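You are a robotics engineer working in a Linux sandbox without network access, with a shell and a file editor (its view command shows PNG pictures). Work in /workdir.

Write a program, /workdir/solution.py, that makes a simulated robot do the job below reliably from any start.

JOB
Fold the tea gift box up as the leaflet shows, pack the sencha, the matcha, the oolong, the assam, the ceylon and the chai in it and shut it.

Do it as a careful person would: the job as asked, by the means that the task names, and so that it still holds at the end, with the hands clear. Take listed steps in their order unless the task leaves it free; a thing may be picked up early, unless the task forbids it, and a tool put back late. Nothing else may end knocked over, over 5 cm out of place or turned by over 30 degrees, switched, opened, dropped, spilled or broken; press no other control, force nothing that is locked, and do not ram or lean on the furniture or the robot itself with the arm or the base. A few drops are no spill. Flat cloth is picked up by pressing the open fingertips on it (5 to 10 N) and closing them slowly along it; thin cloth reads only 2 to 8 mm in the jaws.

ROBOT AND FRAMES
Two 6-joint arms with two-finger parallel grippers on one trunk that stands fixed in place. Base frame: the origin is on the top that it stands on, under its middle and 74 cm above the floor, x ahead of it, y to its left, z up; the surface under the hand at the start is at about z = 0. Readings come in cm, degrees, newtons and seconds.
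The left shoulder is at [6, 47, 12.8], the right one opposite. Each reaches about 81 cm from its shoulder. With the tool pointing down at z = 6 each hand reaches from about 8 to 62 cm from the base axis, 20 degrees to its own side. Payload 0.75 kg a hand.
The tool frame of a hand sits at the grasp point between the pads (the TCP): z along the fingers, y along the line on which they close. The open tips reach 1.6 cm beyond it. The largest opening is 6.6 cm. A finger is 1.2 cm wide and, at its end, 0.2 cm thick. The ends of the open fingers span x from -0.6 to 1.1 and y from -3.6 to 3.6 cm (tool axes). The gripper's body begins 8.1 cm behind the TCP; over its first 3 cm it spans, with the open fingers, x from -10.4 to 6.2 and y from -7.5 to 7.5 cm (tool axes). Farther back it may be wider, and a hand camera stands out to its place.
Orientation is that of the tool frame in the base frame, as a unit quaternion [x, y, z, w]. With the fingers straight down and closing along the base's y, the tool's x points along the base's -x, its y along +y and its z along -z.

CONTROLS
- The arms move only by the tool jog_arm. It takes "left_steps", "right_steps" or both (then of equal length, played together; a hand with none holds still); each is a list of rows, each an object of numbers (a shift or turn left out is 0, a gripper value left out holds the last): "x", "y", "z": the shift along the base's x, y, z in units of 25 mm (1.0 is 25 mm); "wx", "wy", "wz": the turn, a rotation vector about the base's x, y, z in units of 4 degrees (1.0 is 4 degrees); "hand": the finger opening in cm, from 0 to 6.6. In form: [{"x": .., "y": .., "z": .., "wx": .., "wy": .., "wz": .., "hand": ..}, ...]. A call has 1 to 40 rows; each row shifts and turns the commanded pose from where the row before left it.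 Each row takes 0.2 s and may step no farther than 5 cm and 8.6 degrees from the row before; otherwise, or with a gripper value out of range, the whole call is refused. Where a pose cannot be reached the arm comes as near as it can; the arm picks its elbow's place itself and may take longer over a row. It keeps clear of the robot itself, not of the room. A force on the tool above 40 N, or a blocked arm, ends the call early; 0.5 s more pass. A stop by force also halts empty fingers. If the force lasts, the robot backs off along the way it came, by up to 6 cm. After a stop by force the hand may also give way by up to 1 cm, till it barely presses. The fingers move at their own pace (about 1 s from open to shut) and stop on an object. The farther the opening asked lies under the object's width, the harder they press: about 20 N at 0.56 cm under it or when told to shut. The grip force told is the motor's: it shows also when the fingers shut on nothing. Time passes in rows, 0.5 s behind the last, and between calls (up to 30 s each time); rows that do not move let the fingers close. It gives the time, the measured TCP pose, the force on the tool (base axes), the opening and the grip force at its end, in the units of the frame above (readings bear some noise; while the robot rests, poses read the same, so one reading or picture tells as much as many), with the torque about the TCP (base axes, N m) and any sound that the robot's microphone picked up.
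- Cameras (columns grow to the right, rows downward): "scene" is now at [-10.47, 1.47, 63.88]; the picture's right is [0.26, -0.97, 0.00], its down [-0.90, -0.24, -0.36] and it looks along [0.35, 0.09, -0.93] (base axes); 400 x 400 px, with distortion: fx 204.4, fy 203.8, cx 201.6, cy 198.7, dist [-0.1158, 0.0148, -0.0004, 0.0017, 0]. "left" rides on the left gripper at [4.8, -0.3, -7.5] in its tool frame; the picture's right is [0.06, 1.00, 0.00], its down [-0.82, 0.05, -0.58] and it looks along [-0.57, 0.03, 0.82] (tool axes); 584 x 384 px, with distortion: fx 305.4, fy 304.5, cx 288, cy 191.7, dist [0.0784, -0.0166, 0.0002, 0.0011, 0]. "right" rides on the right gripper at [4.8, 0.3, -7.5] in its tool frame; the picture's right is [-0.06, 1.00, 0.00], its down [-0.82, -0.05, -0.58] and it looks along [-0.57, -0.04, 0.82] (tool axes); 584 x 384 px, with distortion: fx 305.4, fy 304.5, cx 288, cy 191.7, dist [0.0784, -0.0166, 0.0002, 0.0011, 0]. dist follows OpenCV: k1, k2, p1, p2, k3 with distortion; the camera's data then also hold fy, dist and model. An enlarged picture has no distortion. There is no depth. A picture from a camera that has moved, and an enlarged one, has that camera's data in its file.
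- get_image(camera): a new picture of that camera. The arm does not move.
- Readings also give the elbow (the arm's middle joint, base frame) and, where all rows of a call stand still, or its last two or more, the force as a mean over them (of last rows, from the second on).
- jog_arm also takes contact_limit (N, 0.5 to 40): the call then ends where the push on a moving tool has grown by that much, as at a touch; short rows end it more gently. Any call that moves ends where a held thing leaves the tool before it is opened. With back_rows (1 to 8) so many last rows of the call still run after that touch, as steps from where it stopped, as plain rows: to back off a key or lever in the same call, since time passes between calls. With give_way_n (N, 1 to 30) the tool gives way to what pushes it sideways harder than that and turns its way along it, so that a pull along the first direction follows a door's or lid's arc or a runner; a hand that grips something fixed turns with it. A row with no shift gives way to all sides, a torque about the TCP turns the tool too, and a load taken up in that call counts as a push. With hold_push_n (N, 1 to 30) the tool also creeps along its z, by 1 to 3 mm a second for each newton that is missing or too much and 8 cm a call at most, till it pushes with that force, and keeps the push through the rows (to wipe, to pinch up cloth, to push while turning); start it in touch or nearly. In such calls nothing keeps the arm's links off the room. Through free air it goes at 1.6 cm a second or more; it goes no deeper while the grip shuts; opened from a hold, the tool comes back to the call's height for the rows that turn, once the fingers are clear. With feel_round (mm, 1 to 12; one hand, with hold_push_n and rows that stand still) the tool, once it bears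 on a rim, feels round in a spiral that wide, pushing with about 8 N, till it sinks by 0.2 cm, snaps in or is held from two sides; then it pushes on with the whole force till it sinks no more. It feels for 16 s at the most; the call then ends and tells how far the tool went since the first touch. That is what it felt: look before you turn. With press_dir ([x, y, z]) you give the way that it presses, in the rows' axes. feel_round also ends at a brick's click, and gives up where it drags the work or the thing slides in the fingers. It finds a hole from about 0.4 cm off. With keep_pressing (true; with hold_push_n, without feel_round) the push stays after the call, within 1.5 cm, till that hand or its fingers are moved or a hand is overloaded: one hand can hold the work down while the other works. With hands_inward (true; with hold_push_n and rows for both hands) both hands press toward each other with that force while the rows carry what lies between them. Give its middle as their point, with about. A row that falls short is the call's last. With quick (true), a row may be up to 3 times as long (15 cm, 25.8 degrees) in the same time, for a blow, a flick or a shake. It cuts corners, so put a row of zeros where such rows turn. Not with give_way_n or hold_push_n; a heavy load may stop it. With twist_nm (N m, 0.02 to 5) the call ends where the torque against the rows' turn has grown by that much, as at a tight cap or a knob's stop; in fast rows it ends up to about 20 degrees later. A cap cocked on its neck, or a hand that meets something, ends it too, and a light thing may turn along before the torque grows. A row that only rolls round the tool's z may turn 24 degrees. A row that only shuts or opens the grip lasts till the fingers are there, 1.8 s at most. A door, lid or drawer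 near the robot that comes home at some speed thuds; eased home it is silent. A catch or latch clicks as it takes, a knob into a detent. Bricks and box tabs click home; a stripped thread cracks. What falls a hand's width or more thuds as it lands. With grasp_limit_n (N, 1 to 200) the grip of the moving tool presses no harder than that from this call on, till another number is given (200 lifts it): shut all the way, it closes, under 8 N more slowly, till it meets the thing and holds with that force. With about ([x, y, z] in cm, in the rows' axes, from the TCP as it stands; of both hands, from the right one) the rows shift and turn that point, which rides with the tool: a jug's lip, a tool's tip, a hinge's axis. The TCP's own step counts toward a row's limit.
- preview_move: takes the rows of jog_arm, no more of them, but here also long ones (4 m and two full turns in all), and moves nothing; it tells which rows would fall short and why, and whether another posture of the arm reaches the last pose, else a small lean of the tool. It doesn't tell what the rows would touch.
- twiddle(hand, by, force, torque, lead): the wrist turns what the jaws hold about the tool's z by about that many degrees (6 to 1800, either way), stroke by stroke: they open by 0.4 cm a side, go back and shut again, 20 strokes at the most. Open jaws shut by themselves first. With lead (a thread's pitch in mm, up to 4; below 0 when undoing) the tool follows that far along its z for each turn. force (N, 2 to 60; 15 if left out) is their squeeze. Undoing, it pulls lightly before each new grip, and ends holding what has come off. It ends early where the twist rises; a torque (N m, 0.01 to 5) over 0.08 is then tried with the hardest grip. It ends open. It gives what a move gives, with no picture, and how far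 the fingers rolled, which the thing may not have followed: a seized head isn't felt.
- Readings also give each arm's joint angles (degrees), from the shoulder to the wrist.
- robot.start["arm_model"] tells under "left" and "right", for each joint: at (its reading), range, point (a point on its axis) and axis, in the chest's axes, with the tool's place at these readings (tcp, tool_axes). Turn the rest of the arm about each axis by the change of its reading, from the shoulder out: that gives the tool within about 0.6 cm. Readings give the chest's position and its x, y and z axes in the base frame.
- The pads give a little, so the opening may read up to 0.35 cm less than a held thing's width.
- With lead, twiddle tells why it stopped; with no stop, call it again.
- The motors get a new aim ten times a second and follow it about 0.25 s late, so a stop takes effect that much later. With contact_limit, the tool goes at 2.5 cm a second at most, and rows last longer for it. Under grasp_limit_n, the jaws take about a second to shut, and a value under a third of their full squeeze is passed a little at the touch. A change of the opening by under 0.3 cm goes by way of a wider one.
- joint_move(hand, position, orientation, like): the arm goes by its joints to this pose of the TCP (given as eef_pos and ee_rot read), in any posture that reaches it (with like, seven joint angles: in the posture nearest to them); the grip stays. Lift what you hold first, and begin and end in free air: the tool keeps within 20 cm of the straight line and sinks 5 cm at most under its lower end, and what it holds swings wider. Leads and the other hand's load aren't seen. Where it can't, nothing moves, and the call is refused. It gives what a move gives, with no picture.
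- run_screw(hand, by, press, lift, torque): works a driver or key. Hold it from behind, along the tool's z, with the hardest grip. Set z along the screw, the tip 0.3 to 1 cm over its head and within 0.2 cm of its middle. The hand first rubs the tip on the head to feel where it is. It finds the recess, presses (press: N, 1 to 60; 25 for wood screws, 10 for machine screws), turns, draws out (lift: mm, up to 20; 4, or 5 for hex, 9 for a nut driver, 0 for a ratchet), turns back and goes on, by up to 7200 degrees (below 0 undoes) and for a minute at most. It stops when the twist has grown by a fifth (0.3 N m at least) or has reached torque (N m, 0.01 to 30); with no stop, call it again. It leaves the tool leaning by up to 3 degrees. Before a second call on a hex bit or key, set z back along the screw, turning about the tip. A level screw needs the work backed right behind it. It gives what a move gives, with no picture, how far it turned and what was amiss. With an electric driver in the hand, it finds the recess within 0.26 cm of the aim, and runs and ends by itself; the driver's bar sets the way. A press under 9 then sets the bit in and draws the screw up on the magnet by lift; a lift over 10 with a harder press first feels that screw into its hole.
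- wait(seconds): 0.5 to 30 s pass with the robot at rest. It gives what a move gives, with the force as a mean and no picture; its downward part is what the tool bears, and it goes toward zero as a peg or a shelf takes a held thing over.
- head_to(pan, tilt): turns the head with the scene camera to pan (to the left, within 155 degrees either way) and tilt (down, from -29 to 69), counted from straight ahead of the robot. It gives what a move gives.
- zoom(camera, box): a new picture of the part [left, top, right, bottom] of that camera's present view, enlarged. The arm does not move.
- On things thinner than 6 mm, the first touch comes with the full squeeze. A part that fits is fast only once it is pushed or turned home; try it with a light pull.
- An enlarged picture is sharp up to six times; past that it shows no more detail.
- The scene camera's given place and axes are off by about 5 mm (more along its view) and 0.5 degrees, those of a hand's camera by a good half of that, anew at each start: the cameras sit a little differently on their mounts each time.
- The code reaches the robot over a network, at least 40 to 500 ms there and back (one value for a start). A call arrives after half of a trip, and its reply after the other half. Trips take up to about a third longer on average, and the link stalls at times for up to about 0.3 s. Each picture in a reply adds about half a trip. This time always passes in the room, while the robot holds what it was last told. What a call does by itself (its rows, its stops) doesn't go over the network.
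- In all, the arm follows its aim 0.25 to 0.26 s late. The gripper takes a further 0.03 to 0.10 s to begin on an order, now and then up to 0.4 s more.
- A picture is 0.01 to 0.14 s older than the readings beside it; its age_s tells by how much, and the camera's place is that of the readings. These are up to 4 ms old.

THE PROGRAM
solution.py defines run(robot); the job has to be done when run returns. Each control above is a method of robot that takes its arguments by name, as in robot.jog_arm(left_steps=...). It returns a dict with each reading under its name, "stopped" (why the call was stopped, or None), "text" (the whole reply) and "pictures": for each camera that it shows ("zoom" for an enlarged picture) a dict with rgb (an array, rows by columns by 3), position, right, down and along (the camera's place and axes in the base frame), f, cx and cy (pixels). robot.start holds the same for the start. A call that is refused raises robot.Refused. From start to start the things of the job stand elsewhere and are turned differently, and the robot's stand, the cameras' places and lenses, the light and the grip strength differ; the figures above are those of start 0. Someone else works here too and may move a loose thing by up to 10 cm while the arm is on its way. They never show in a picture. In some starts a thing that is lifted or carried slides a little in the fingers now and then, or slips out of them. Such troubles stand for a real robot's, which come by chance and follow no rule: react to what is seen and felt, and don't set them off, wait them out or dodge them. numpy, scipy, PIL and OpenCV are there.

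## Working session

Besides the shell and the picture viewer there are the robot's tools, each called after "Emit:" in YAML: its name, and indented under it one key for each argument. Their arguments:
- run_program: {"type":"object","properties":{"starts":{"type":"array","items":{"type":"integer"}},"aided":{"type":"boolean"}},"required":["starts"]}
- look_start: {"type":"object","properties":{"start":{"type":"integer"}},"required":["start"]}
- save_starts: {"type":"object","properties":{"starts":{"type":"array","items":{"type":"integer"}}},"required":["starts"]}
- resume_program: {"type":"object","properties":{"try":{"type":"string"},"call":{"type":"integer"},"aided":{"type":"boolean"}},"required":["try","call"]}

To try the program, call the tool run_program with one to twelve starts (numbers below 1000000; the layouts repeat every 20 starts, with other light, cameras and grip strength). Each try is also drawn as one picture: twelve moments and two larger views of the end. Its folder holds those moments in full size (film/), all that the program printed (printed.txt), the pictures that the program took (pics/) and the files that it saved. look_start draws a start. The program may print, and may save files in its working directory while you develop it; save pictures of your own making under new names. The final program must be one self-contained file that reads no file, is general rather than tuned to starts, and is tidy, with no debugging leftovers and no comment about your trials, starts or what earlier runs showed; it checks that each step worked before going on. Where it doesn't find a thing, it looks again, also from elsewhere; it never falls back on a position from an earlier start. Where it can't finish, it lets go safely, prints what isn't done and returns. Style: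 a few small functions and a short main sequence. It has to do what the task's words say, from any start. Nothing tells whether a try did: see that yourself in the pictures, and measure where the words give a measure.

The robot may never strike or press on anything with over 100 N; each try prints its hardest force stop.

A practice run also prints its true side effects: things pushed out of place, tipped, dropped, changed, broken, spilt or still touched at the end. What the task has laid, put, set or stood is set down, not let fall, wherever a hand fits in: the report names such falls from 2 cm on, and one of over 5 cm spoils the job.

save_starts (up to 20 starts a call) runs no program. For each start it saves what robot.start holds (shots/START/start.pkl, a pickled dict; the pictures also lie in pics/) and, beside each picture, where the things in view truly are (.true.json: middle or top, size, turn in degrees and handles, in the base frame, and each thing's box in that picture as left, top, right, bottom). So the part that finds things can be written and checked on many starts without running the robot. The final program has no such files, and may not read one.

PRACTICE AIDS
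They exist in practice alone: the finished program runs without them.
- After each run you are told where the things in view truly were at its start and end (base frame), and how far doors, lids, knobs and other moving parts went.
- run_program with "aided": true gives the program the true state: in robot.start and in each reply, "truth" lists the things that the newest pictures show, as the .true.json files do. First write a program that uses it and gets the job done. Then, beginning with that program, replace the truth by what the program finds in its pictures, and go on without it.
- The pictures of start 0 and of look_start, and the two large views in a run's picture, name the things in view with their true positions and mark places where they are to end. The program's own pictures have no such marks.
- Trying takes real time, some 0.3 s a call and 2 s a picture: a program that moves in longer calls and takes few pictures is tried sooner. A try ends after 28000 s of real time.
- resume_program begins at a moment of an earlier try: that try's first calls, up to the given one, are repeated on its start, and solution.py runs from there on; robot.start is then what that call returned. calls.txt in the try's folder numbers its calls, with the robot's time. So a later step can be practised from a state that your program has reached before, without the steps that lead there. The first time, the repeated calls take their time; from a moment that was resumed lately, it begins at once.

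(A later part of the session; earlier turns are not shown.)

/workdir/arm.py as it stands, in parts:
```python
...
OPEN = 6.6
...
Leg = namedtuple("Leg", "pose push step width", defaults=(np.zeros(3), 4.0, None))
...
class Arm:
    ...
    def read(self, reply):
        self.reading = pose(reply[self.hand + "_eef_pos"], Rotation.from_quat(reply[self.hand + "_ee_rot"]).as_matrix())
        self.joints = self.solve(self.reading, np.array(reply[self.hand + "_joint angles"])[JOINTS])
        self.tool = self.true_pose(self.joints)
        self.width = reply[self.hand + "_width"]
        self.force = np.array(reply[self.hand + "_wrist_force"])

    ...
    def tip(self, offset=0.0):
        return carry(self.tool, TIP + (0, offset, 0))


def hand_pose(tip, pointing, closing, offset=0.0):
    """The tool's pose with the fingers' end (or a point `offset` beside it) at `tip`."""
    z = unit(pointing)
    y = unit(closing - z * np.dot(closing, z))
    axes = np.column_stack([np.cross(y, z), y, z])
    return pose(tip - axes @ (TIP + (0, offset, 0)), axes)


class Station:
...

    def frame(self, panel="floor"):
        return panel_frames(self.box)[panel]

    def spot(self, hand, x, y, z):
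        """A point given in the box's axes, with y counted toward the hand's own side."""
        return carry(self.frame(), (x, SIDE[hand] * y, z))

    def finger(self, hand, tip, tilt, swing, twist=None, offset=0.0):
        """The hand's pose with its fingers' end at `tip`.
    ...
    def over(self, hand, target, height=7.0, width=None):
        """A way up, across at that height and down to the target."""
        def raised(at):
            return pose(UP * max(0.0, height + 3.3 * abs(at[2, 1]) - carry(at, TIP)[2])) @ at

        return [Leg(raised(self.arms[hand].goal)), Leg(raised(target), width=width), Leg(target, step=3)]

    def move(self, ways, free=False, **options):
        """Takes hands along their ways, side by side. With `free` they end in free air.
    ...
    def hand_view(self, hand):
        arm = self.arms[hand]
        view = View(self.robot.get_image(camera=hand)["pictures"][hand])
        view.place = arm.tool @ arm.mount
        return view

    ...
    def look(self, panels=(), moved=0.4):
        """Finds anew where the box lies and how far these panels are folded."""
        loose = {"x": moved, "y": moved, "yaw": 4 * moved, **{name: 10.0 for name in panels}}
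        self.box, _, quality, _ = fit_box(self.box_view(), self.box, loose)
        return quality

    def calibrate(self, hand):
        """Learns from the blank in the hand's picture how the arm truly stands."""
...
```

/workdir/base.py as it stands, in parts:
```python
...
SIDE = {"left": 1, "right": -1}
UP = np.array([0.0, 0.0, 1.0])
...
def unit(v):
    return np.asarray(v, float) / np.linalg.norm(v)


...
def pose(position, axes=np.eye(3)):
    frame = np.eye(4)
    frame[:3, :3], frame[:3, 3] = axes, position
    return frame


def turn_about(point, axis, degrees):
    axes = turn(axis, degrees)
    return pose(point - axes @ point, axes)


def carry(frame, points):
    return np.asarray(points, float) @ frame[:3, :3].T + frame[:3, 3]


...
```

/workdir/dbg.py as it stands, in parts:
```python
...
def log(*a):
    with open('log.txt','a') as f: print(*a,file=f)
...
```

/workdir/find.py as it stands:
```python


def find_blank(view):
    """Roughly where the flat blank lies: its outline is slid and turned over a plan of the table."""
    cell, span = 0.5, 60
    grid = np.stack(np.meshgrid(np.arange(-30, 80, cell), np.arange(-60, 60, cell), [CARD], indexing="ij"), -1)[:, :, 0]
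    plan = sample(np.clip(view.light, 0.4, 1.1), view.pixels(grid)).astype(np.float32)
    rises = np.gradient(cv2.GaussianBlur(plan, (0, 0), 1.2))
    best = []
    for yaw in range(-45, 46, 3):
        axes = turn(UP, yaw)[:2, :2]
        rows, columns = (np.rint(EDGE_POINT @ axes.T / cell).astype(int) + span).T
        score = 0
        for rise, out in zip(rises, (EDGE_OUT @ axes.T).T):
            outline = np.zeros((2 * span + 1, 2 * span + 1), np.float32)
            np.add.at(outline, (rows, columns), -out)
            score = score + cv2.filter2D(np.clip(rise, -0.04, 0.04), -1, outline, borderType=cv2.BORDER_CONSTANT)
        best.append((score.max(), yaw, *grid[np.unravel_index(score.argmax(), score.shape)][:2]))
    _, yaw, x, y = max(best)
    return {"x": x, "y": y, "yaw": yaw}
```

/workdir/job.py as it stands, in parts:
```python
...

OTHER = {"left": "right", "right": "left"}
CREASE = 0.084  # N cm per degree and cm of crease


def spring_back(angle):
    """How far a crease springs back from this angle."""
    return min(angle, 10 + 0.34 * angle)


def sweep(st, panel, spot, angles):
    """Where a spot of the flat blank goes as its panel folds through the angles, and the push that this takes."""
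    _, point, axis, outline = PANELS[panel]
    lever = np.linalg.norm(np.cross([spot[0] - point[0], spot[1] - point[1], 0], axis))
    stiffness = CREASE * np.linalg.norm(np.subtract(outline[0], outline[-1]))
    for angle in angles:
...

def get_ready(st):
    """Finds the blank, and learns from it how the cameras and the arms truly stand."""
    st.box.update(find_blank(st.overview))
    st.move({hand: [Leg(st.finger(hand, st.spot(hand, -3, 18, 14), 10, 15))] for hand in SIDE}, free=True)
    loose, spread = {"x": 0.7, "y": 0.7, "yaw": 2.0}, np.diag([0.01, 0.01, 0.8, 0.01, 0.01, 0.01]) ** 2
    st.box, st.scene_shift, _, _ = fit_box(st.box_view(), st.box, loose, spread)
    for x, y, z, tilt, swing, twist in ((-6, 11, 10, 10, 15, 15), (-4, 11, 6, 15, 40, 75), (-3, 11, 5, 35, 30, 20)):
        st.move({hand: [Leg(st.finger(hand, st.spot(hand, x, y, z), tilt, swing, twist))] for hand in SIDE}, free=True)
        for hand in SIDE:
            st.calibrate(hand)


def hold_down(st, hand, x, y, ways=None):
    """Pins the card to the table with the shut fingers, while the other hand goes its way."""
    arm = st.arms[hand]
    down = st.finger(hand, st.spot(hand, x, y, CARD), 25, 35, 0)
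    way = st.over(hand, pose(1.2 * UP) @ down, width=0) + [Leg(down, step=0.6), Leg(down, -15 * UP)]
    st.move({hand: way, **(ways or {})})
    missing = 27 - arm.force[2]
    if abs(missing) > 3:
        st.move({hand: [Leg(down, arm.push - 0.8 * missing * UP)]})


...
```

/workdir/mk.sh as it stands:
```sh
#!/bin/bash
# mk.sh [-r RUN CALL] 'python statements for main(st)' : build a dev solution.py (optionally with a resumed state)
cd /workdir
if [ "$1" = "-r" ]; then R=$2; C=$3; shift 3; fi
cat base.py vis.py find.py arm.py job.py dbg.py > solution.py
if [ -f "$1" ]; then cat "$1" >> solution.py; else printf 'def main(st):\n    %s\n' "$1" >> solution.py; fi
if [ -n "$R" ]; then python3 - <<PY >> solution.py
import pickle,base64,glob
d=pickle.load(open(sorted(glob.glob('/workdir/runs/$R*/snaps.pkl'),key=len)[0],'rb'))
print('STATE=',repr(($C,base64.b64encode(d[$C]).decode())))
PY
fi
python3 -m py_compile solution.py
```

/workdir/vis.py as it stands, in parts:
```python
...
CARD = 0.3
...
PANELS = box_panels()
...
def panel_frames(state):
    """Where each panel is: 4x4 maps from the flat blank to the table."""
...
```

View /tmp/m0.png

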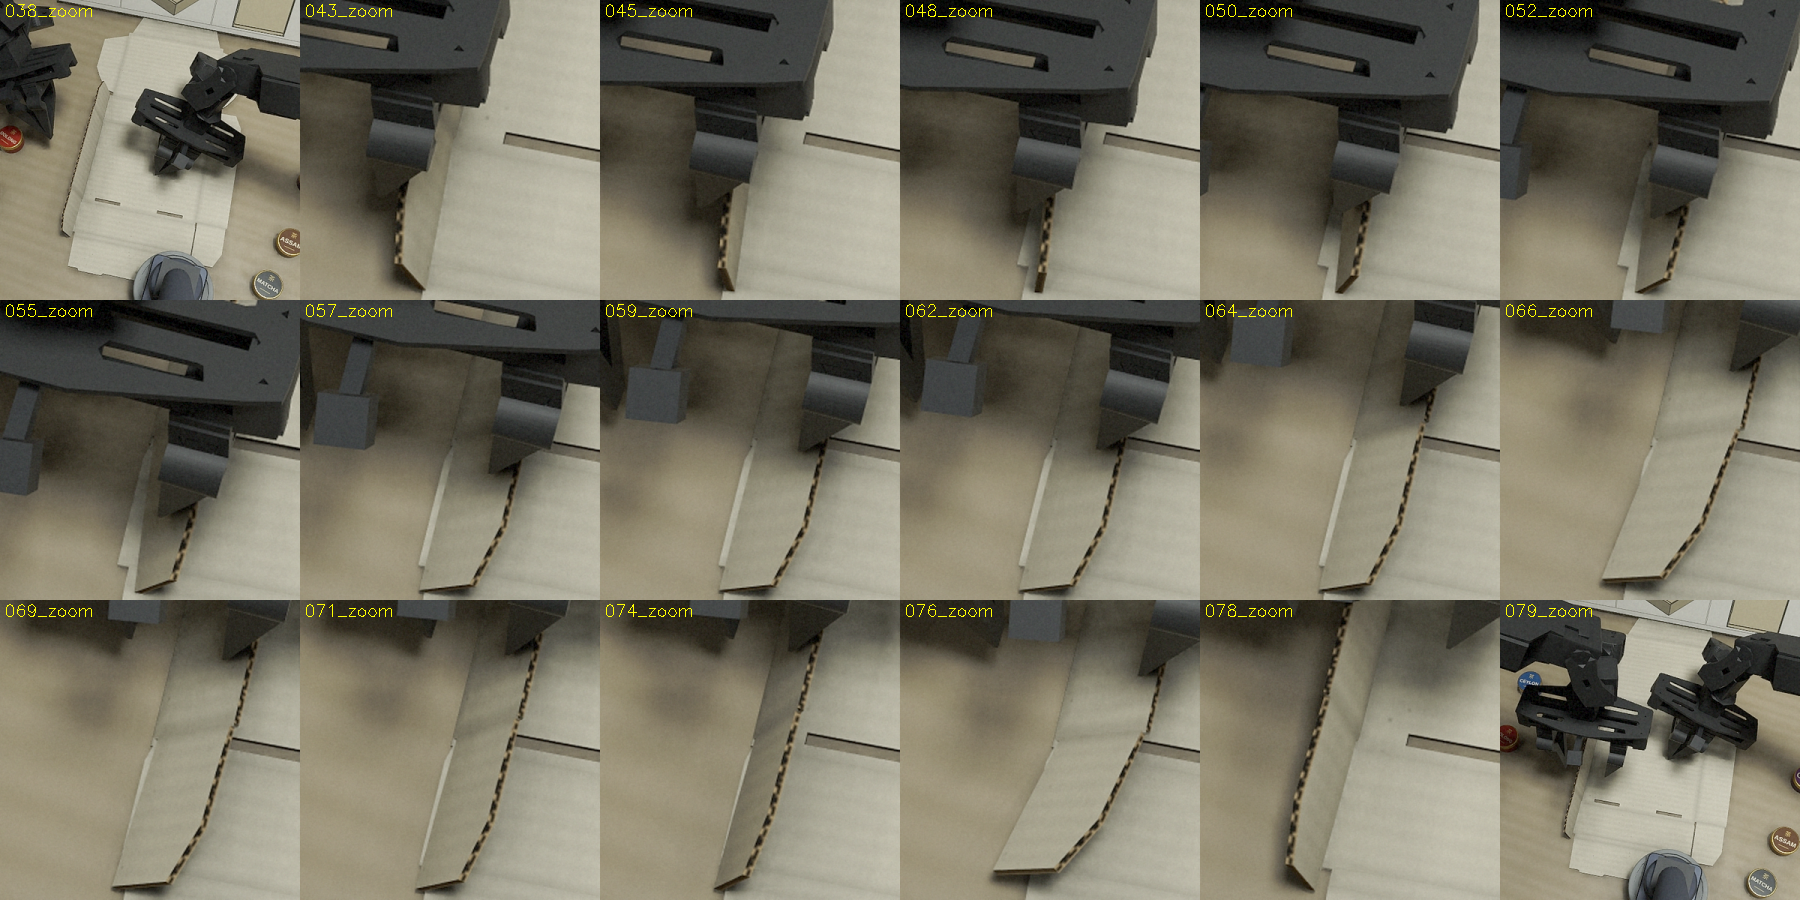

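```bash
cd /workdir
cp job.py old/job_v1.py
python3 - <<'E'
s=open('job.py').read()
head=s[:s.index('OTHER = ')]
ready=s[s.index('def get_ready'):s.index('def hold_down')]
new=head+'''OTHER = {"left": "right", "right": "left"}
FORK = 3.2  # the jaws' opening when one finger goes under the card


def arc(start, end, gap=10):
    return np.linspace(start, end, int(np.ceil(abs(end - start) / gap)) + 1)


def bent(st, panel, angle):
    """Notes where a panel springs back to from this angle."""
    st.box[panel] = 0.66 * (angle - 15)


'''+ready+'''def aside(st, hand):
    """The way of a hand to its waiting place beside the box."""
    return st.over(hand, st.finger(hand, st.spot(hand, 2, 18, 10), 15, 30))


def hold_down(st, hand, x, y, ways=None, force=16):
    """Pins the card to the table with the shut fingers, while the other hand goes its way."""
    arm = st.arms[hand]
    down = st.finger(hand, st.spot(hand, x, y, CARD), 25, 35, 0)
    way = st.over(hand, pose(1.2 * UP) @ down, width=0) + [Leg(down, step=0.6), Leg(down, -0.55 * force * UP)]
    st.move({hand: way, **(ways or {})})
    missing = force - arm.force[2]
    if abs(missing) > 4:
        st.move({hand: [Leg(down, arm.push - 0.8 * missing * UP)]})


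def fork(st, hand, point, tilt=45, swing=45):
    """The pose of a leaning hand with its lower fingertip at the point."""
    return st.finger(hand, point, tilt, swing, offset=np.copysign(FORK / 2, tilt))


def grip_pose(st, hand, panel, spot, **angles):
    """The pose of a hand that holds a panel from its free edge, with the fingertips at that spot."""
    frame = st.frame(panel, **angles)
    closing = frame[:3, 2] * np.sign(frame[:3, 2] @ st.frame()[:3, :3] @ (SIDE[hand], 1, 0))
    return hand_pose(carry(frame, (*spot, CARD / 2)), frame[:3, :3] @ np.cross(PANELS[panel][2], UP), closing)


def pinch(st, hand, panel, spot, ways=None, opening=3.6):
    grip = grip_pose(st, hand, panel, spot)
    way = st.over(hand, pose(-4.5 * grip[:3, 2]) @ grip, width=opening) + [Leg(grip, step=1.2)]
    st.move({hand: way, **(ways or {})}, free=True)
    st.move({hand: [Leg(grip, width=0)] * 3})


def let_go(st, hand, at=None):
    at = st.arms[hand].goal if at is None else at
    return [Leg(at, width=3)] * 3 + [Leg(pose(-4.5 * at[:3, 2]) @ at, step=2)]


def swung(st, hand, point, axis, angle):
    """The way of a hand that swings what it holds about a line, given in the box's axes."""
    line = carry(st.frame(), point), st.frame()[:3, :3] @ axis
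    return [Leg(turn_about(*line, a) @ st.arms[hand].goal, step=1.5) for a in arc(0, angle, 6)]


def slip_under(st, hand, under, lift):
    """The other hand lifts the card along the way `lift`, and lowers it again once this finger is under it."""
    other = OTHER[hand]
    before = pose(-3.5 * under[:3, 2] * (1, 1, 0.4)) @ under
    st.move({other: lift, hand: st.over(hand, before, 7, FORK)})
    st.hand_view(hand)
    st.move({hand: [Leg(under, step=0.8)]})
    lower = lift[:len(lift) // 3 - 1 if len(lift) > 2 else None:-1]
    st.move({other: lower + let_go(st, other, lower[-1].pose)})


def lift_ear(st, hand):
    """Bends a back ear off the table by the friction of a fingertip that pushes on its edge."""
    s, side, ear = SIDE[hand], f"{hand} side", f"{hand} back ear"
    edge, out = np.array([10.5, s * 11.86, 0]), unit([1, s * 1.85, 0])

    def at(point):
        return st.finger(hand, point, 20, 28.4, offset=OPEN / 2)

    floor = st.frame()
    hold_down(st, OTHER[hand], 3.5, 1.5, {hand: st.over(hand, at(carry(floor, edge + 0.5 * out + UP)), width=OPEN)}, 27)
    st.calibrate(hand)
    st.move({hand: [Leg(at(carry(floor, edge + 0.45 * out + 0.05 * UP)), step=0.3),
                    Leg(at(carry(floor, edge - 0.1 * out)), -floor[:3, :3] @ out * 8, 0.3)]})
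    touch = carry(np.linalg.inv(floor), st.arms[hand].tip(s * OPEN / 2))
    log('   touch', touch, (touch - edge) @ out)
    frames = [st.frame(ear, **{side: a, ear: b}) for a, b in ((0, 0), (6, 16), (7, 30), (7, 42))]
    st.move({hand: [Leg(at(carry(f, touch + 0.2 * UP) - 0.2 * UP), -23 * f[:3, :3] @ out, 0.25) for f in frames]})
    st.move({hand: [Leg(pose(floor[:3, :3] @ out * 1.5) @ st.arms[hand].goal, step=0.5),
                    Leg(fork(st, hand, st.spot(hand, 11.8, 13.8, 1.5)), width=FORK)]}, free=True)
    st.box[ear] = 15
    st.look([ear])


def fold_over(st, hand, panel, xs, y, most):
    """The finger under a side or wing presses it well past the upright, so that it springs back to there."""
    way = []
    for angle in arc(12, most):
        point = carry(st.frame(panel, **{panel: angle}), (np.interp(angle, (45, 90), xs), SIDE[hand] * y, -0.25))
        way.append(Leg(fork(st, hand, point, np.interp(angle, (45, 100), (45, 25))), step=0.6))
    st.move({hand: way}, contact_limit=22)
    end = st.arms[hand].goal
    st.move({hand: [Leg(end)] * 8 + [Leg(pose(st.frame()[:3, :3] @ (0, 2.5 * SIDE[hand], 4.5)) @ end, step=1.2)]})
    bent(st, panel, most)


def fold_first_side(st, hand):
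    """Slides a fingertip under the raised ear to the side's corner, and folds the side up from there."""
    st.calibrate(hand)
    path = ((10.9, 12.9, 0.1), (9.4, 11.6, 0.05), (5.8, 11.5, 0.1))
    st.move({hand: [Leg(fork(st, hand, st.spot(hand, *point)), step=0.5) for point in path]})
    fold_over(st, hand, f"{hand} side", (5.3, 3.8), 11.55, 142)
    st.box[f"{hand} back ear"] = 0
    st.look([f"{hand} side"])


def shift_box(st, hand, y, yaw, back=1.6):
    """Slides the box back from the leaflet and then across and round, by the side that the hand holds."""
    held = np.linalg.inv(st.frame()) @ st.arms[hand].goal
    drawn = st.frame() @ pose((-back, 0, 0))
    st.box.update(y=y, yaw=yaw)
    st.box["x"] -= carry(np.linalg.inv(drawn) @ st.frame(), [(27, 6, 0), (27, -6, 0)])[:, 0].max() - 27
    st.move({hand: [Leg(frame @ held, step=1) for frame in (drawn, st.frame())]})
    st.look(moved=0.7)


def seesaw(st, hand):
    """Pins a flat side to the table while the other hand swings the floor up, so that it stands up a little after."""
    other = OTHER[hand]
    hold_down(st, hand, 0, 9.8)
    way = swung(st, other, (0, SIDE[hand] * 8.15, CARD / 2), (SIDE[other], 0, 0), 45)
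    st.move({other: way + way[-1:] * 6})
    st.move({hand: st.over(hand, fork(st, hand, st.spot(hand, 4.5, 15, 3.5)), 4, FORK)})
    st.move({other: way[::-1] + let_go(st, other, way[0].pose)})
    bent(st, f"{hand} side", 45)


def fold_second_side(st, hand):
    hold_down(st, OTHER[hand], 2, 1.5)
    st.look([f"{hand} side"])
    st.move({hand: [Leg(fork(st, hand, st.spot(hand, 3.5, 13.3, 0.6)), step=1), Leg(fork(st, hand, st.spot(hand, 2, 11.8, 0.6)), step=0.6)]})
    fold_over(st, hand, f"{hand} side", (2, 2), 11.55, 142)
    st.look([f"{hand} side"])


def fold_ear(st, hand, end, most=138):
    """One finger swings an ear in, past the square, while the other backs its side from within."""
    ear, ahead, width = f"{hand} {end} ear", 1 if end == "back" else -1, 6.0
    inside = 7.3 if end == "front" else 6.7

    def at(x, y):
        twist = 90 + ahead * np.degrees(np.arcsin((inside - y) / width))
        return st.finger(hand, st.spot(hand, ahead * x, y, 2.2), -12 * ahead, 90, twist, ahead * width / 2)

    def behind(angle):
        along, off, gap = np.cos(np.radians(angle)), np.sin(np.radians(angle)), np.interp(angle, (20, 95), (1.25, 0.7))
        return at(6.3 + 3.3 * along + gap * off, inside + 1.15 - 3.3 * off + gap * along)

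    hold_down(st, OTHER[hand], 19, 2, {hand: st.over(hand, pose(4 * UP) @ at(9.6, 11.4), 7, width)})
    st.look()
    start = at(9.6, 9.7 + 4.2 * np.cos(np.radians(st.box[f"{hand} side"])))
    way = [Leg(pose(4 * UP) @ start), Leg(start, step=1)] + [Leg(behind(angle), step=0.7) for angle in arc(0, most, 15)]
    st.move({hand: way + way[-1:] * 9 + [Leg(behind(100), step=1), Leg(pose(4 * UP) @ behind(100), step=1.5)]})
    bent(st, ear, most)
    st.look([ear, f"{hand} side"])


def raise_front(st):
    """Raises the front wall, and creases the rim above it by a twist of the pinched inner wall."""
    pinch(st, "right", "right side", (0, -9.8), {"left": aside(st, "left")})
    lift = swung(st, "right", (0, 8.15, 0), (-1, 0, 0), 24)
    slip_under(st, "left", fork(st, "left", st.spot("left", -15, 4.2, 0.45), -45, 90), lift)
    hold_down(st, "right", 2, 3)
    way = []
    for angle in arc(10, 90):
        point = carry(st.frame("front", front=angle), (np.interp(angle, (60, 90), (-14.8, -13)), 4.2, -0.1))
        way.append(Leg(fork(st, "left", point, np.interp(angle, (45, 90), (-45, -8)), 90), step=0.8))
    st.move({"left": way})
    grips = [grip_pose(st, "left", "rim", (-11.1, 4.2), front=a, rim=b) for a, b in ((88, 0), (75, 15), (60, 35), (45, 55), (30, 80))]
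    st.move({"left": [Leg(pose(st.frame()[:3, 0] * 1.2) @ grips[0], step=0.8), Leg(grips[0], step=0.4, width=0)] + [Leg(grips[0])] * 3})
    way = [Leg(grip, step=0.6) for grip in grips]
    st.move({"left": way + way[-1:] * 8 + way[-2:-1] + let_go(st, "left", grips[-2])})
    st.box.update(front=40, rim=45)
    st.look(["front", "rim"])


def roll_front(st):
    """One finger rolls the inner wall over the ears while the other backs the front wall; then they pinch."""
    def between_tips(outer, inner):
        (x, z), (dx, dz) = outer, np.subtract(inner, outer)
        width = np.hypot(dx, dz)
        return st.finger("left", st.spot("left", x, 4.2, z), -np.degrees(np.arctan2(dz, dx)), 90, offset=-width / 2), width

    def on_inner(front, roll, reach):
        frame = st.frame("inner", front=front, rim=min(roll, 90), inner=max(roll - 90, 0))
        return carry(np.linalg.inv(st.frame()) @ frame, (-11.8 - reach, 0, -0.1))[[0, 2]]

    way = []
    for front, roll in ((st.box["front"] - 10, st.box["rim"] - 20), (st.box["front"], st.box["rim"]), (65, 50), (85, 55)):
        inner = on_inner(front, roll, 3.0)
        at, width = between_tips(inner - (3.1, 2.5), inner)
        way.append(Leg(at, step=0.8, width=width))
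    st.move({"left": st.over("left", way[0].pose, 9, way[0].width)})
    for roll, height, reach in ((75, 3.9, 3), (90, 3.6, 3), (105, 3.3, 3), (120, 3, 3.1), (135, 2.5, 3.2),
                                (150, 1.9, 3.4), (165, 1.2, 3.7), (180, 0.9, 3.8)):
        at, width = between_tips((-6.8, height), on_inner(90, roll, reach))
        way.append(Leg(at, -UP * 4 * np.sin(np.radians(roll)), 0.4, width - 0.4 * roll / 180))
    st.move({"left": way[1:] + [Leg(at, width=0)] * 6})
    st.move({"left": let_go(st, "left")})
    st.box.update(front=90, rim=90, inner=90)
    st.look(["front", "inner"])


def fold_sides(st):
    lift_ear(st, "left")
    fold_first_side(st, "left")
    pinch(st, "left", "left side", (0, 9.8), {"right": aside(st, "right")})
    shift_box(st, "left", 11, -2)
    seesaw(st, "right")
    fold_second_side(st, "right")
'''
open('job.py','w').write(new)
s=open('arm.py').read()
s=s.replace('''    def frame(self, panel="floor"):
        return panel_frames(self.box)[panel]''','''    def frame(self, panel="floor", **angles):
        """Where a panel is, or where it would be with these creases folded so."""
        return panel_frames({**self.box, **angles})[panel]''')
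open('arm.py','w').write(s)
E
./mk.sh 'get_ready(st); fold_sides(st); fold_ear(st,"right","front"); fold_ear(st,"left","front"); raise_front(st); roll_front(st)'; python3 fake.py 1 4 17 0
```

```text
start 1
  fold_over:660<fold_first_side:671 hands 1.3;
  fold_over:662<fold_first_side:671 hands 1.3;
  seesaw:692<fold_sides:778 hands 1.0;
  fold_over:660<fold_second_side:701 hands 1.3;
  fold_over:662<fold_second_side:701 hands 1.3;
  hold_down:584<fold_ear:718 hands 0.7; left leaflet 0.4;
  hold_down:587<fold_ear:718 left leaflet 0.4;
  fold_ear:722 left leaflet 0.4; right pole 0.5;
  fold_ear:722 left leaflet 0.4;
  hold_down:584<fold_ear:718 hands 0.5; right leaflet 1.4;
  hold_down:587<fold_ear:718 right leaflet 1.4;
  fold_ear:722 right leaflet 1.4;
  fold_ear:722 right leaflet 1.4;
  slip_under:624<raise_front:731 right limit 7.7;
  slip_under:628<raise_front:731 right limit 0.2;
  roll_front:767 hands 1.9;
time 180 []
start 4
  fold_over:660<fold_first_side:671 hands 1.3;
  fold_over:662<fold_first_side:671 hands 1.3;
  seesaw:692<fold_sides:778 hands 1.0;
  fold_over:660<fold_second_side:701 hands 1.3;
  fold_over:662<fold_second_side:701 hands 1.3;
  hold_down:584<fold_ear:718 hands 0.7;
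  fold_ear:722 right pole 0.6;
  hold_down:584<fold_ear:718 hands 0.5; right leaflet 0.3;
  hold_down:587<fold_ear:718 right leaflet 0.3;
  fold_ear:722 right leaflet 0.3;
  fold_ear:722 right leaflet 0.3;
  pinch:605<raise_front:729 right leaflet 1.5;
  slip_under:624<raise_front:731 right limit 7.8;
  slip_under:628<raise_front:731 right limit 0.2;
  roll_front:767 hands 1.9;
time 180 []
start 17
  get_ready:565 right jump -32.7;
  fold_over:660<fold_first_side:671 hands 1.3;
  fold_over:662<fold_first_side:671 hands 1.3;
  seesaw:692<fold_sides:778 hands 1.0;
  fold_over:660<fold_second_side:701 hands 1.3;
  fold_over:662<fold_second_side:701 hands 1.3;
  hold_down:584<fold_ear:718 hands 0.7; left leaflet 0.3;
  hold_down:587<fold_ear:718 left leaflet 0.3;
  fold_ear:722 left leaflet 0.3; right pole 0.1;
  fold_ear:722 left leaflet 0.3;
  hold_down:584<fold_ear:718 left leaflet 1.5; hands 0.5;
  slip_under:624<raise_front:731 right limit 7.7;
  slip_under:628<raise_front:731 right limit 0.2;
  roll_front:767 hands 1.9;
time 180 []
start 0
  fold_over:660<fold_first_side:671 hands 1.3;
  fold_over:662<fold_first_side:671 hands 1.3;
  seesaw:692<fold_sides:778 hands 1.0;
  fold_over:660<fold_second_side:701 hands 1.3;
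  fold_over:662<fold_second_side:701 hands 1.3;
  hold_down:584<fold_ear:718 hands 0.7; left leaflet 0.5;
  hold_down:587<fold_ear:718 left leaflet 0.5;
  fold_ear:722 left leaflet 0.5; right pole 0.9;
  fold_ear:722 left leaflet 0.5;
  hold_down:584<fold_ear:718 hands 0.5; right leaflet 0.5;
  hold_down:587<fold_ear:718 right leaflet 0.5;
  fold_ear:722 right leaflet 0.5;
  fold_ear:722 right leaflet 0.5;
  slip_under:624<raise_front:731 right limit 7.8;
  slip_under:628<raise_front:731 right limit 0.2;
  roll_front:767 hands 1.9;
time 180 []
```

```bash
cd /workdir && ls && cat job.py
```

```text
__pycache__
arm.py
base.py
cal.pkl
dbg.py
fake.py
find.py
finger.pkl
job.py
log.txt
mk.sh
mont.py
old
pics
runs
shots
solution.py
start0
tools.py
vis.py


# ---------------------------------------------------------------- folding

OTHER = {"left": "right", "right": "left"}
FORK = 3.2  # the jaws' opening when one finger goes under the card


def arc(start, end, gap=10):
    return np.linspace(start, end, int(np.ceil(abs(end - start) / gap)) + 1)


def bent(st, panel, angle):
    """Notes where a panel springs back to from this angle."""
    st.box[panel] = 0.66 * (angle - 15)


def get_ready(st):
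    """Finds the blank, and learns from it how the cameras and the arms truly stand."""
    st.box.update(find_blank(st.overview))
    st.move({hand: [Leg(st.finger(hand, st.spot(hand, -3, 18, 14), 10, 15))] for hand in SIDE}, free=True)
    loose, spread = {"x": 0.7, "y": 0.7, "yaw": 2.0}, np.diag([0.01, 0.01, 0.8, 0.01, 0.01, 0.01]) ** 2
    st.box, st.scene_shift, _, _ = fit_box(st.box_view(), st.box, loose, spread)
    for x, y, z, tilt, swing, twist in ((-6, 11, 10, 10, 15, 15), (-4, 11, 6, 15, 40, 75), (-3, 11, 5, 35, 30, 20)):
        st.move({hand: [Leg(st.finger(hand, st.spot(hand, x, y, z), tilt, swing, twist))] for hand in SIDE}, free=True)
        for hand in SIDE:
            st.calibrate(hand)


def aside(st, hand):
    """The way of a hand to its waiting place beside the box."""
    return st.over(hand, st.finger(hand, st.spot(hand, 2, 18, 10), 15, 30))


def hold_down(st, hand, x, y, ways=None, force=16):
    """Pins the card to the table with the shut fingers, while the other hand goes its way."""
    arm = st.arms[hand]
    down = st.finger(hand, st.spot(hand, x, y, CARD), 25, 35, 0)
    way = st.over(hand, pose(1.2 * UP) @ down, width=0) + [Leg(down, step=0.6), Leg(down, -0.55 * force * UP)]
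    st.move({hand: way, **(ways or {})})
    missing = force - arm.force[2]
    if abs(missing) > 4:
        st.move({hand: [Leg(down, arm.push - 0.8 * missing * UP)]})


def fork(st, hand, point, tilt=45, swing=45):
    """The pose of a leaning hand with its lower fingertip at the point."""
    return st.finger(hand, point, tilt, swing, offset=np.copysign(FORK / 2, tilt))


def grip_pose(st, hand, panel, spot, **angles):
    """The pose of a hand that holds a panel from its free edge, with the fingertips at that spot."""
    frame = st.frame(panel, **angles)
    closing = frame[:3, 2] * np.sign(frame[:3, 2] @ st.frame()[:3, :3] @ (SIDE[hand], 1, 0))
    return hand_pose(carry(frame, (*spot, CARD / 2)), frame[:3, :3] @ np.cross(PANELS[panel][2], UP), closing)


def pinch(st, hand, panel, spot, ways=None, opening=3.6):
    grip = grip_pose(st, hand, panel, spot)
    way = st.over(hand, pose(-4.5 * grip[:3, 2]) @ grip, width=opening) + [Leg(grip, step=1.2)]
    st.move({hand: way, **(ways or {})}, free=True)
    st.move({hand: [Leg(grip, width=0)] * 3})


def let_go(st, hand, at=None):
    at = st.arms[hand].goal if at is None else at
    return [Leg(at, width=3)] * 3 + [Leg(pose(-4.5 * at[:3, 2]) @ at, step=2)]


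def swung(st, hand, point, axis, angle):
    """The way of a hand that swings what it holds about a line, given in the box's axes."""
    line = carry(st.frame(), point), st.frame()[:3, :3] @ axis
    return [Leg(turn_about(*line, a) @ st.arms[hand].goal, step=1.5) for a in arc(0, angle, 6)]


def slip_under(st, hand, under, lift):
    """The other hand lifts the card along the way `lift`, and lowers it again once this finger is under it."""
    other = OTHER[hand]
    before = pose(-3.5 * under[:3, 2] * (1, 1, 0.4)) @ under
    st.move({other: lift, hand: st.over(hand, before, 7, FORK)})
    st.hand_view(hand)
    st.move({hand: [Leg(under, step=0.8)]})
    lower = lift[:len(lift) // 3 - 1 if len(lift) > 2 else None:-1]
    st.move({other: lower + let_go(st, other, lower[-1].pose)})


def lift_ear(st, hand):
    """Bends a back ear off the table by the friction of a fingertip that pushes on its edge."""
    s, side, ear = SIDE[hand], f"{hand} side", f"{hand} back ear"
    edge, out = np.array([10.5, s * 11.86, 0]), unit([1, s * 1.85, 0])

    def at(point):
        return st.finger(hand, point, 20, 28.4, offset=OPEN / 2)

    floor = st.frame()
    hold_down(st, OTHER[hand], 3.5, 1.5, {hand: st.over(hand, at(carry(floor, edge + 0.5 * out + UP)), width=OPEN)}, 27)
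    st.calibrate(hand)
    st.move({hand: [Leg(at(carry(floor, edge + 0.45 * out + 0.05 * UP)), step=0.3),
                    Leg(at(carry(floor, edge - 0.1 * out)), -floor[:3, :3] @ out * 8, 0.3)]})
    touch = carry(np.linalg.inv(floor), st.arms[hand].tip(s * OPEN / 2))
    log('   touch', touch, (touch - edge) @ out)
    frames = [st.frame(ear, **{side: a, ear: b}) for a, b in ((0, 0), (6, 16), (7, 30), (7, 42))]
    st.move({hand: [Leg(at(carry(f, touch + 0.2 * UP) - 0.2 * UP), -23 * f[:3, :3] @ out, 0.25) for f in frames]})
    st.move({hand: [Leg(pose(floor[:3, :3] @ out * 1.5) @ st.arms[hand].goal, step=0.5),
                    Leg(fork(st, hand, st.spot(hand, 11.8, 13.8, 1.5)), width=FORK)]}, free=True)
    st.box[ear] = 15
    st.look([ear])


def fold_over(st, hand, panel, xs, y, most):
    """The finger under a side or wing presses it well past the upright, so that it springs back to there."""
    way = []
    for angle in arc(12, most):
        point = carry(st.frame(panel, **{panel: angle}), (np.interp(angle, (45, 90), xs), SIDE[hand] * y, -0.25))
        way.append(Leg(fork(st, hand, point, np.interp(angle, (45, 100), (45, 25))), step=0.6))
    st.move({hand: way}, contact_limit=22)
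    end = st.arms[hand].goal
    st.move({hand: [Leg(end)] * 8 + [Leg(pose(st.frame()[:3, :3] @ (0, 2.5 * SIDE[hand], 4.5)) @ end, step=1.2)]})
    bent(st, panel, most)


def fold_first_side(st, hand):
    """Slides a fingertip under the raised ear to the side's corner, and folds the side up from there."""
    st.calibrate(hand)
    path = ((10.9, 12.9, 0.1), (9.4, 11.6, 0.05), (5.8, 11.5, 0.1))
    st.move({hand: [Leg(fork(st, hand, st.spot(hand, *point)), step=0.5) for point in path]})
    fold_over(st, hand, f"{hand} side", (5.3, 3.8), 11.55, 142)
    st.box[f"{hand} back ear"] = 0
    st.look([f"{hand} side"])


def shift_box(st, hand, y, yaw, back=1.6):
    """Slides the box back from the leaflet and then across and round, by the side that the hand holds."""
    held = np.linalg.inv(st.frame()) @ st.arms[hand].goal
    drawn = st.frame() @ pose((-back, 0, 0))
    st.box.update(y=y, yaw=yaw)
    st.box["x"] -= carry(np.linalg.inv(drawn) @ st.frame(), [(27, 6, 0), (27, -6, 0)])[:, 0].max() - 27
    st.move({hand: [Leg(frame @ held, step=1) for frame in (drawn, st.frame())]})
    st.look(moved=0.7)


def seesaw(st, hand):
    """Pins a flat side to the table while the other hand swings the floor up, so that it stands up a little after."""
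    other = OTHER[hand]
    hold_down(st, hand, 0, 9.8)
    way = swung(st, other, (0, SIDE[hand] * 8.15, CARD / 2), (SIDE[other], 0, 0), 45)
    st.move({other: way + way[-1:] * 6})
    st.move({hand: st.over(hand, fork(st, hand, st.spot(hand, 4.5, 15, 3.5)), 4, FORK)})
    st.move({other: way[::-1] + let_go(st, other, way[0].pose)})
    bent(st, f"{hand} side", 45)


def fold_second_side(st, hand):
    hold_down(st, OTHER[hand], 2, 1.5)
    st.look([f"{hand} side"])
    st.move({hand: [Leg(fork(st, hand, st.spot(hand, 3.5, 13.3, 0.6)), step=1), Leg(fork(st, hand, st.spot(hand, 2, 11.8, 0.6)), step=0.6)]})
    fold_over(st, hand, f"{hand} side", (2, 2), 11.55, 142)
    st.look([f"{hand} side"])


def fold_ear(st, hand, end, most=138):
    """One finger swings an ear in, past the square, while the other backs its side from within."""
    ear, ahead, width = f"{hand} {end} ear", 1 if end == "back" else -1, 6.0
    inside = 7.3 if end == "front" else 6.7

    def at(x, y):
        twist = 90 + ahead * np.degrees(np.arcsin((inside - y) / width))
        return st.finger(hand, st.spot(hand, ahead * x, y, 2.2), -12 * ahead, 90, twist, ahead * width / 2)

    def behind(angle):
        along, off, gap = np.cos(np.radians(angle)), np.sin(np.radians(angle)), np.interp(angle, (20, 95), (1.25, 0.7))
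        return at(6.3 + 3.3 * along + gap * off, inside + 1.15 - 3.3 * off + gap * along)

    hold_down(st, OTHER[hand], 19, 2, {hand: st.over(hand, pose(4 * UP) @ at(9.6, 11.4), 7, width)})
    st.look()
    start = at(9.6, 9.7 + 4.2 * np.cos(np.radians(st.box[f"{hand} side"])))
    way = [Leg(pose(4 * UP) @ start), Leg(start, step=1)] + [Leg(behind(angle), step=0.7) for angle in arc(0, most, 15)]
    st.move({hand: way + way[-1:] * 9 + [Leg(behind(100), step=1), Leg(pose(4 * UP) @ behind(100), step=1.5)]})
    bent(st, ear, most)
    st.look([ear, f"{hand} side"])


def raise_front(st):
    """Raises the front wall, and creases the rim above it by a twist of the pinched inner wall."""
    pinch(st, "right", "right side", (0, -9.8), {"left": aside(st, "left")})
    lift = swung(st, "right", (0, 8.15, 0), (-1, 0, 0), 24)
    slip_under(st, "left", fork(st, "left", st.spot("left", -15, 4.2, 0.45), -45, 90), lift)
    hold_down(st, "right", 2, 3)
    way = []
    for angle in arc(10, 90):
        point = carry(st.frame("front", front=angle), (np.interp(angle, (60, 90), (-14.8, -13)), 4.2, -0.1))
        way.append(Leg(fork(st, "left", point, np.interp(angle, (45, 90), (-45, -8)), 90), step=0.8))
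    st.move({"left": way})
    grips = [grip_pose(st, "left", "rim", (-11.1, 4.2), front=a, rim=b) for a, b in ((88, 0), (75, 15), (60, 35), (45, 55), (30, 80))]
    st.move({"left": [Leg(pose(st.frame()[:3, 0] * 1.2) @ grips[0], step=0.8), Leg(grips[0], step=0.4, width=0)] + [Leg(grips[0])] * 3})
    way = [Leg(grip, step=0.6) for grip in grips]
    st.move({"left": way + way[-1:] * 8 + way[-2:-1] + let_go(st, "left", grips[-2])})
    st.box.update(front=40, rim=45)
    st.look(["front", "rim"])


def roll_front(st):
    """One finger rolls the inner wall over the ears while the other backs the front wall; then they pinch."""
    def between_tips(outer, inner):
        (x, z), (dx, dz) = outer, np.subtract(inner, outer)
        width = np.hypot(dx, dz)
        return st.finger("left", st.spot("left", x, 4.2, z), -np.degrees(np.arctan2(dz, dx)), 90, offset=-width / 2), width

    def on_inner(front, roll, reach):
        frame = st.frame("inner", front=front, rim=min(roll, 90), inner=max(roll - 90, 0))
        return carry(np.linalg.inv(st.frame()) @ frame, (-11.8 - reach, 0, -0.1))[[0, 2]]

    way = []
    for front, roll in ((st.box["front"] - 10, st.box["rim"] - 20), (st.box["front"], st.box["rim"]), (65, 50), (85, 55)):
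        inner = on_inner(front, roll, 3.0)
        at, width = between_tips(inner - (3.1, 2.5), inner)
        way.append(Leg(at, step=0.8, width=width))
    st.move({"left": st.over("left", way[0].pose, 9, way[0].width)})
    for roll, height, reach in ((75, 3.9, 3), (90, 3.6, 3), (105, 3.3, 3), (120, 3, 3.1), (135, 2.5, 3.2),
                                (150, 1.9, 3.4), (165, 1.2, 3.7), (180, 0.9, 3.8)):
        at, width = between_tips((-6.8, height), on_inner(90, roll, reach))
        way.append(Leg(at, -UP * 4 * np.sin(np.radians(roll)), 0.4, width - 0.4 * roll / 180))
    st.move({"left": way[1:] + [Leg(at, width=0)] * 6})
    st.move({"left": let_go(st, "left")})
    st.box.update(front=90, rim=90, inner=90)
    st.look(["front", "inner"])


def fold_sides(st):
    lift_ear(st, "left")
    fold_first_side(st, "left")
    pinch(st, "left", "left side", (0, 9.8), {"right": aside(st, "right")})
    shift_box(st, "left", 11, -2)
    seesaw(st, "right")
    fold_second_side(st, "right")
```

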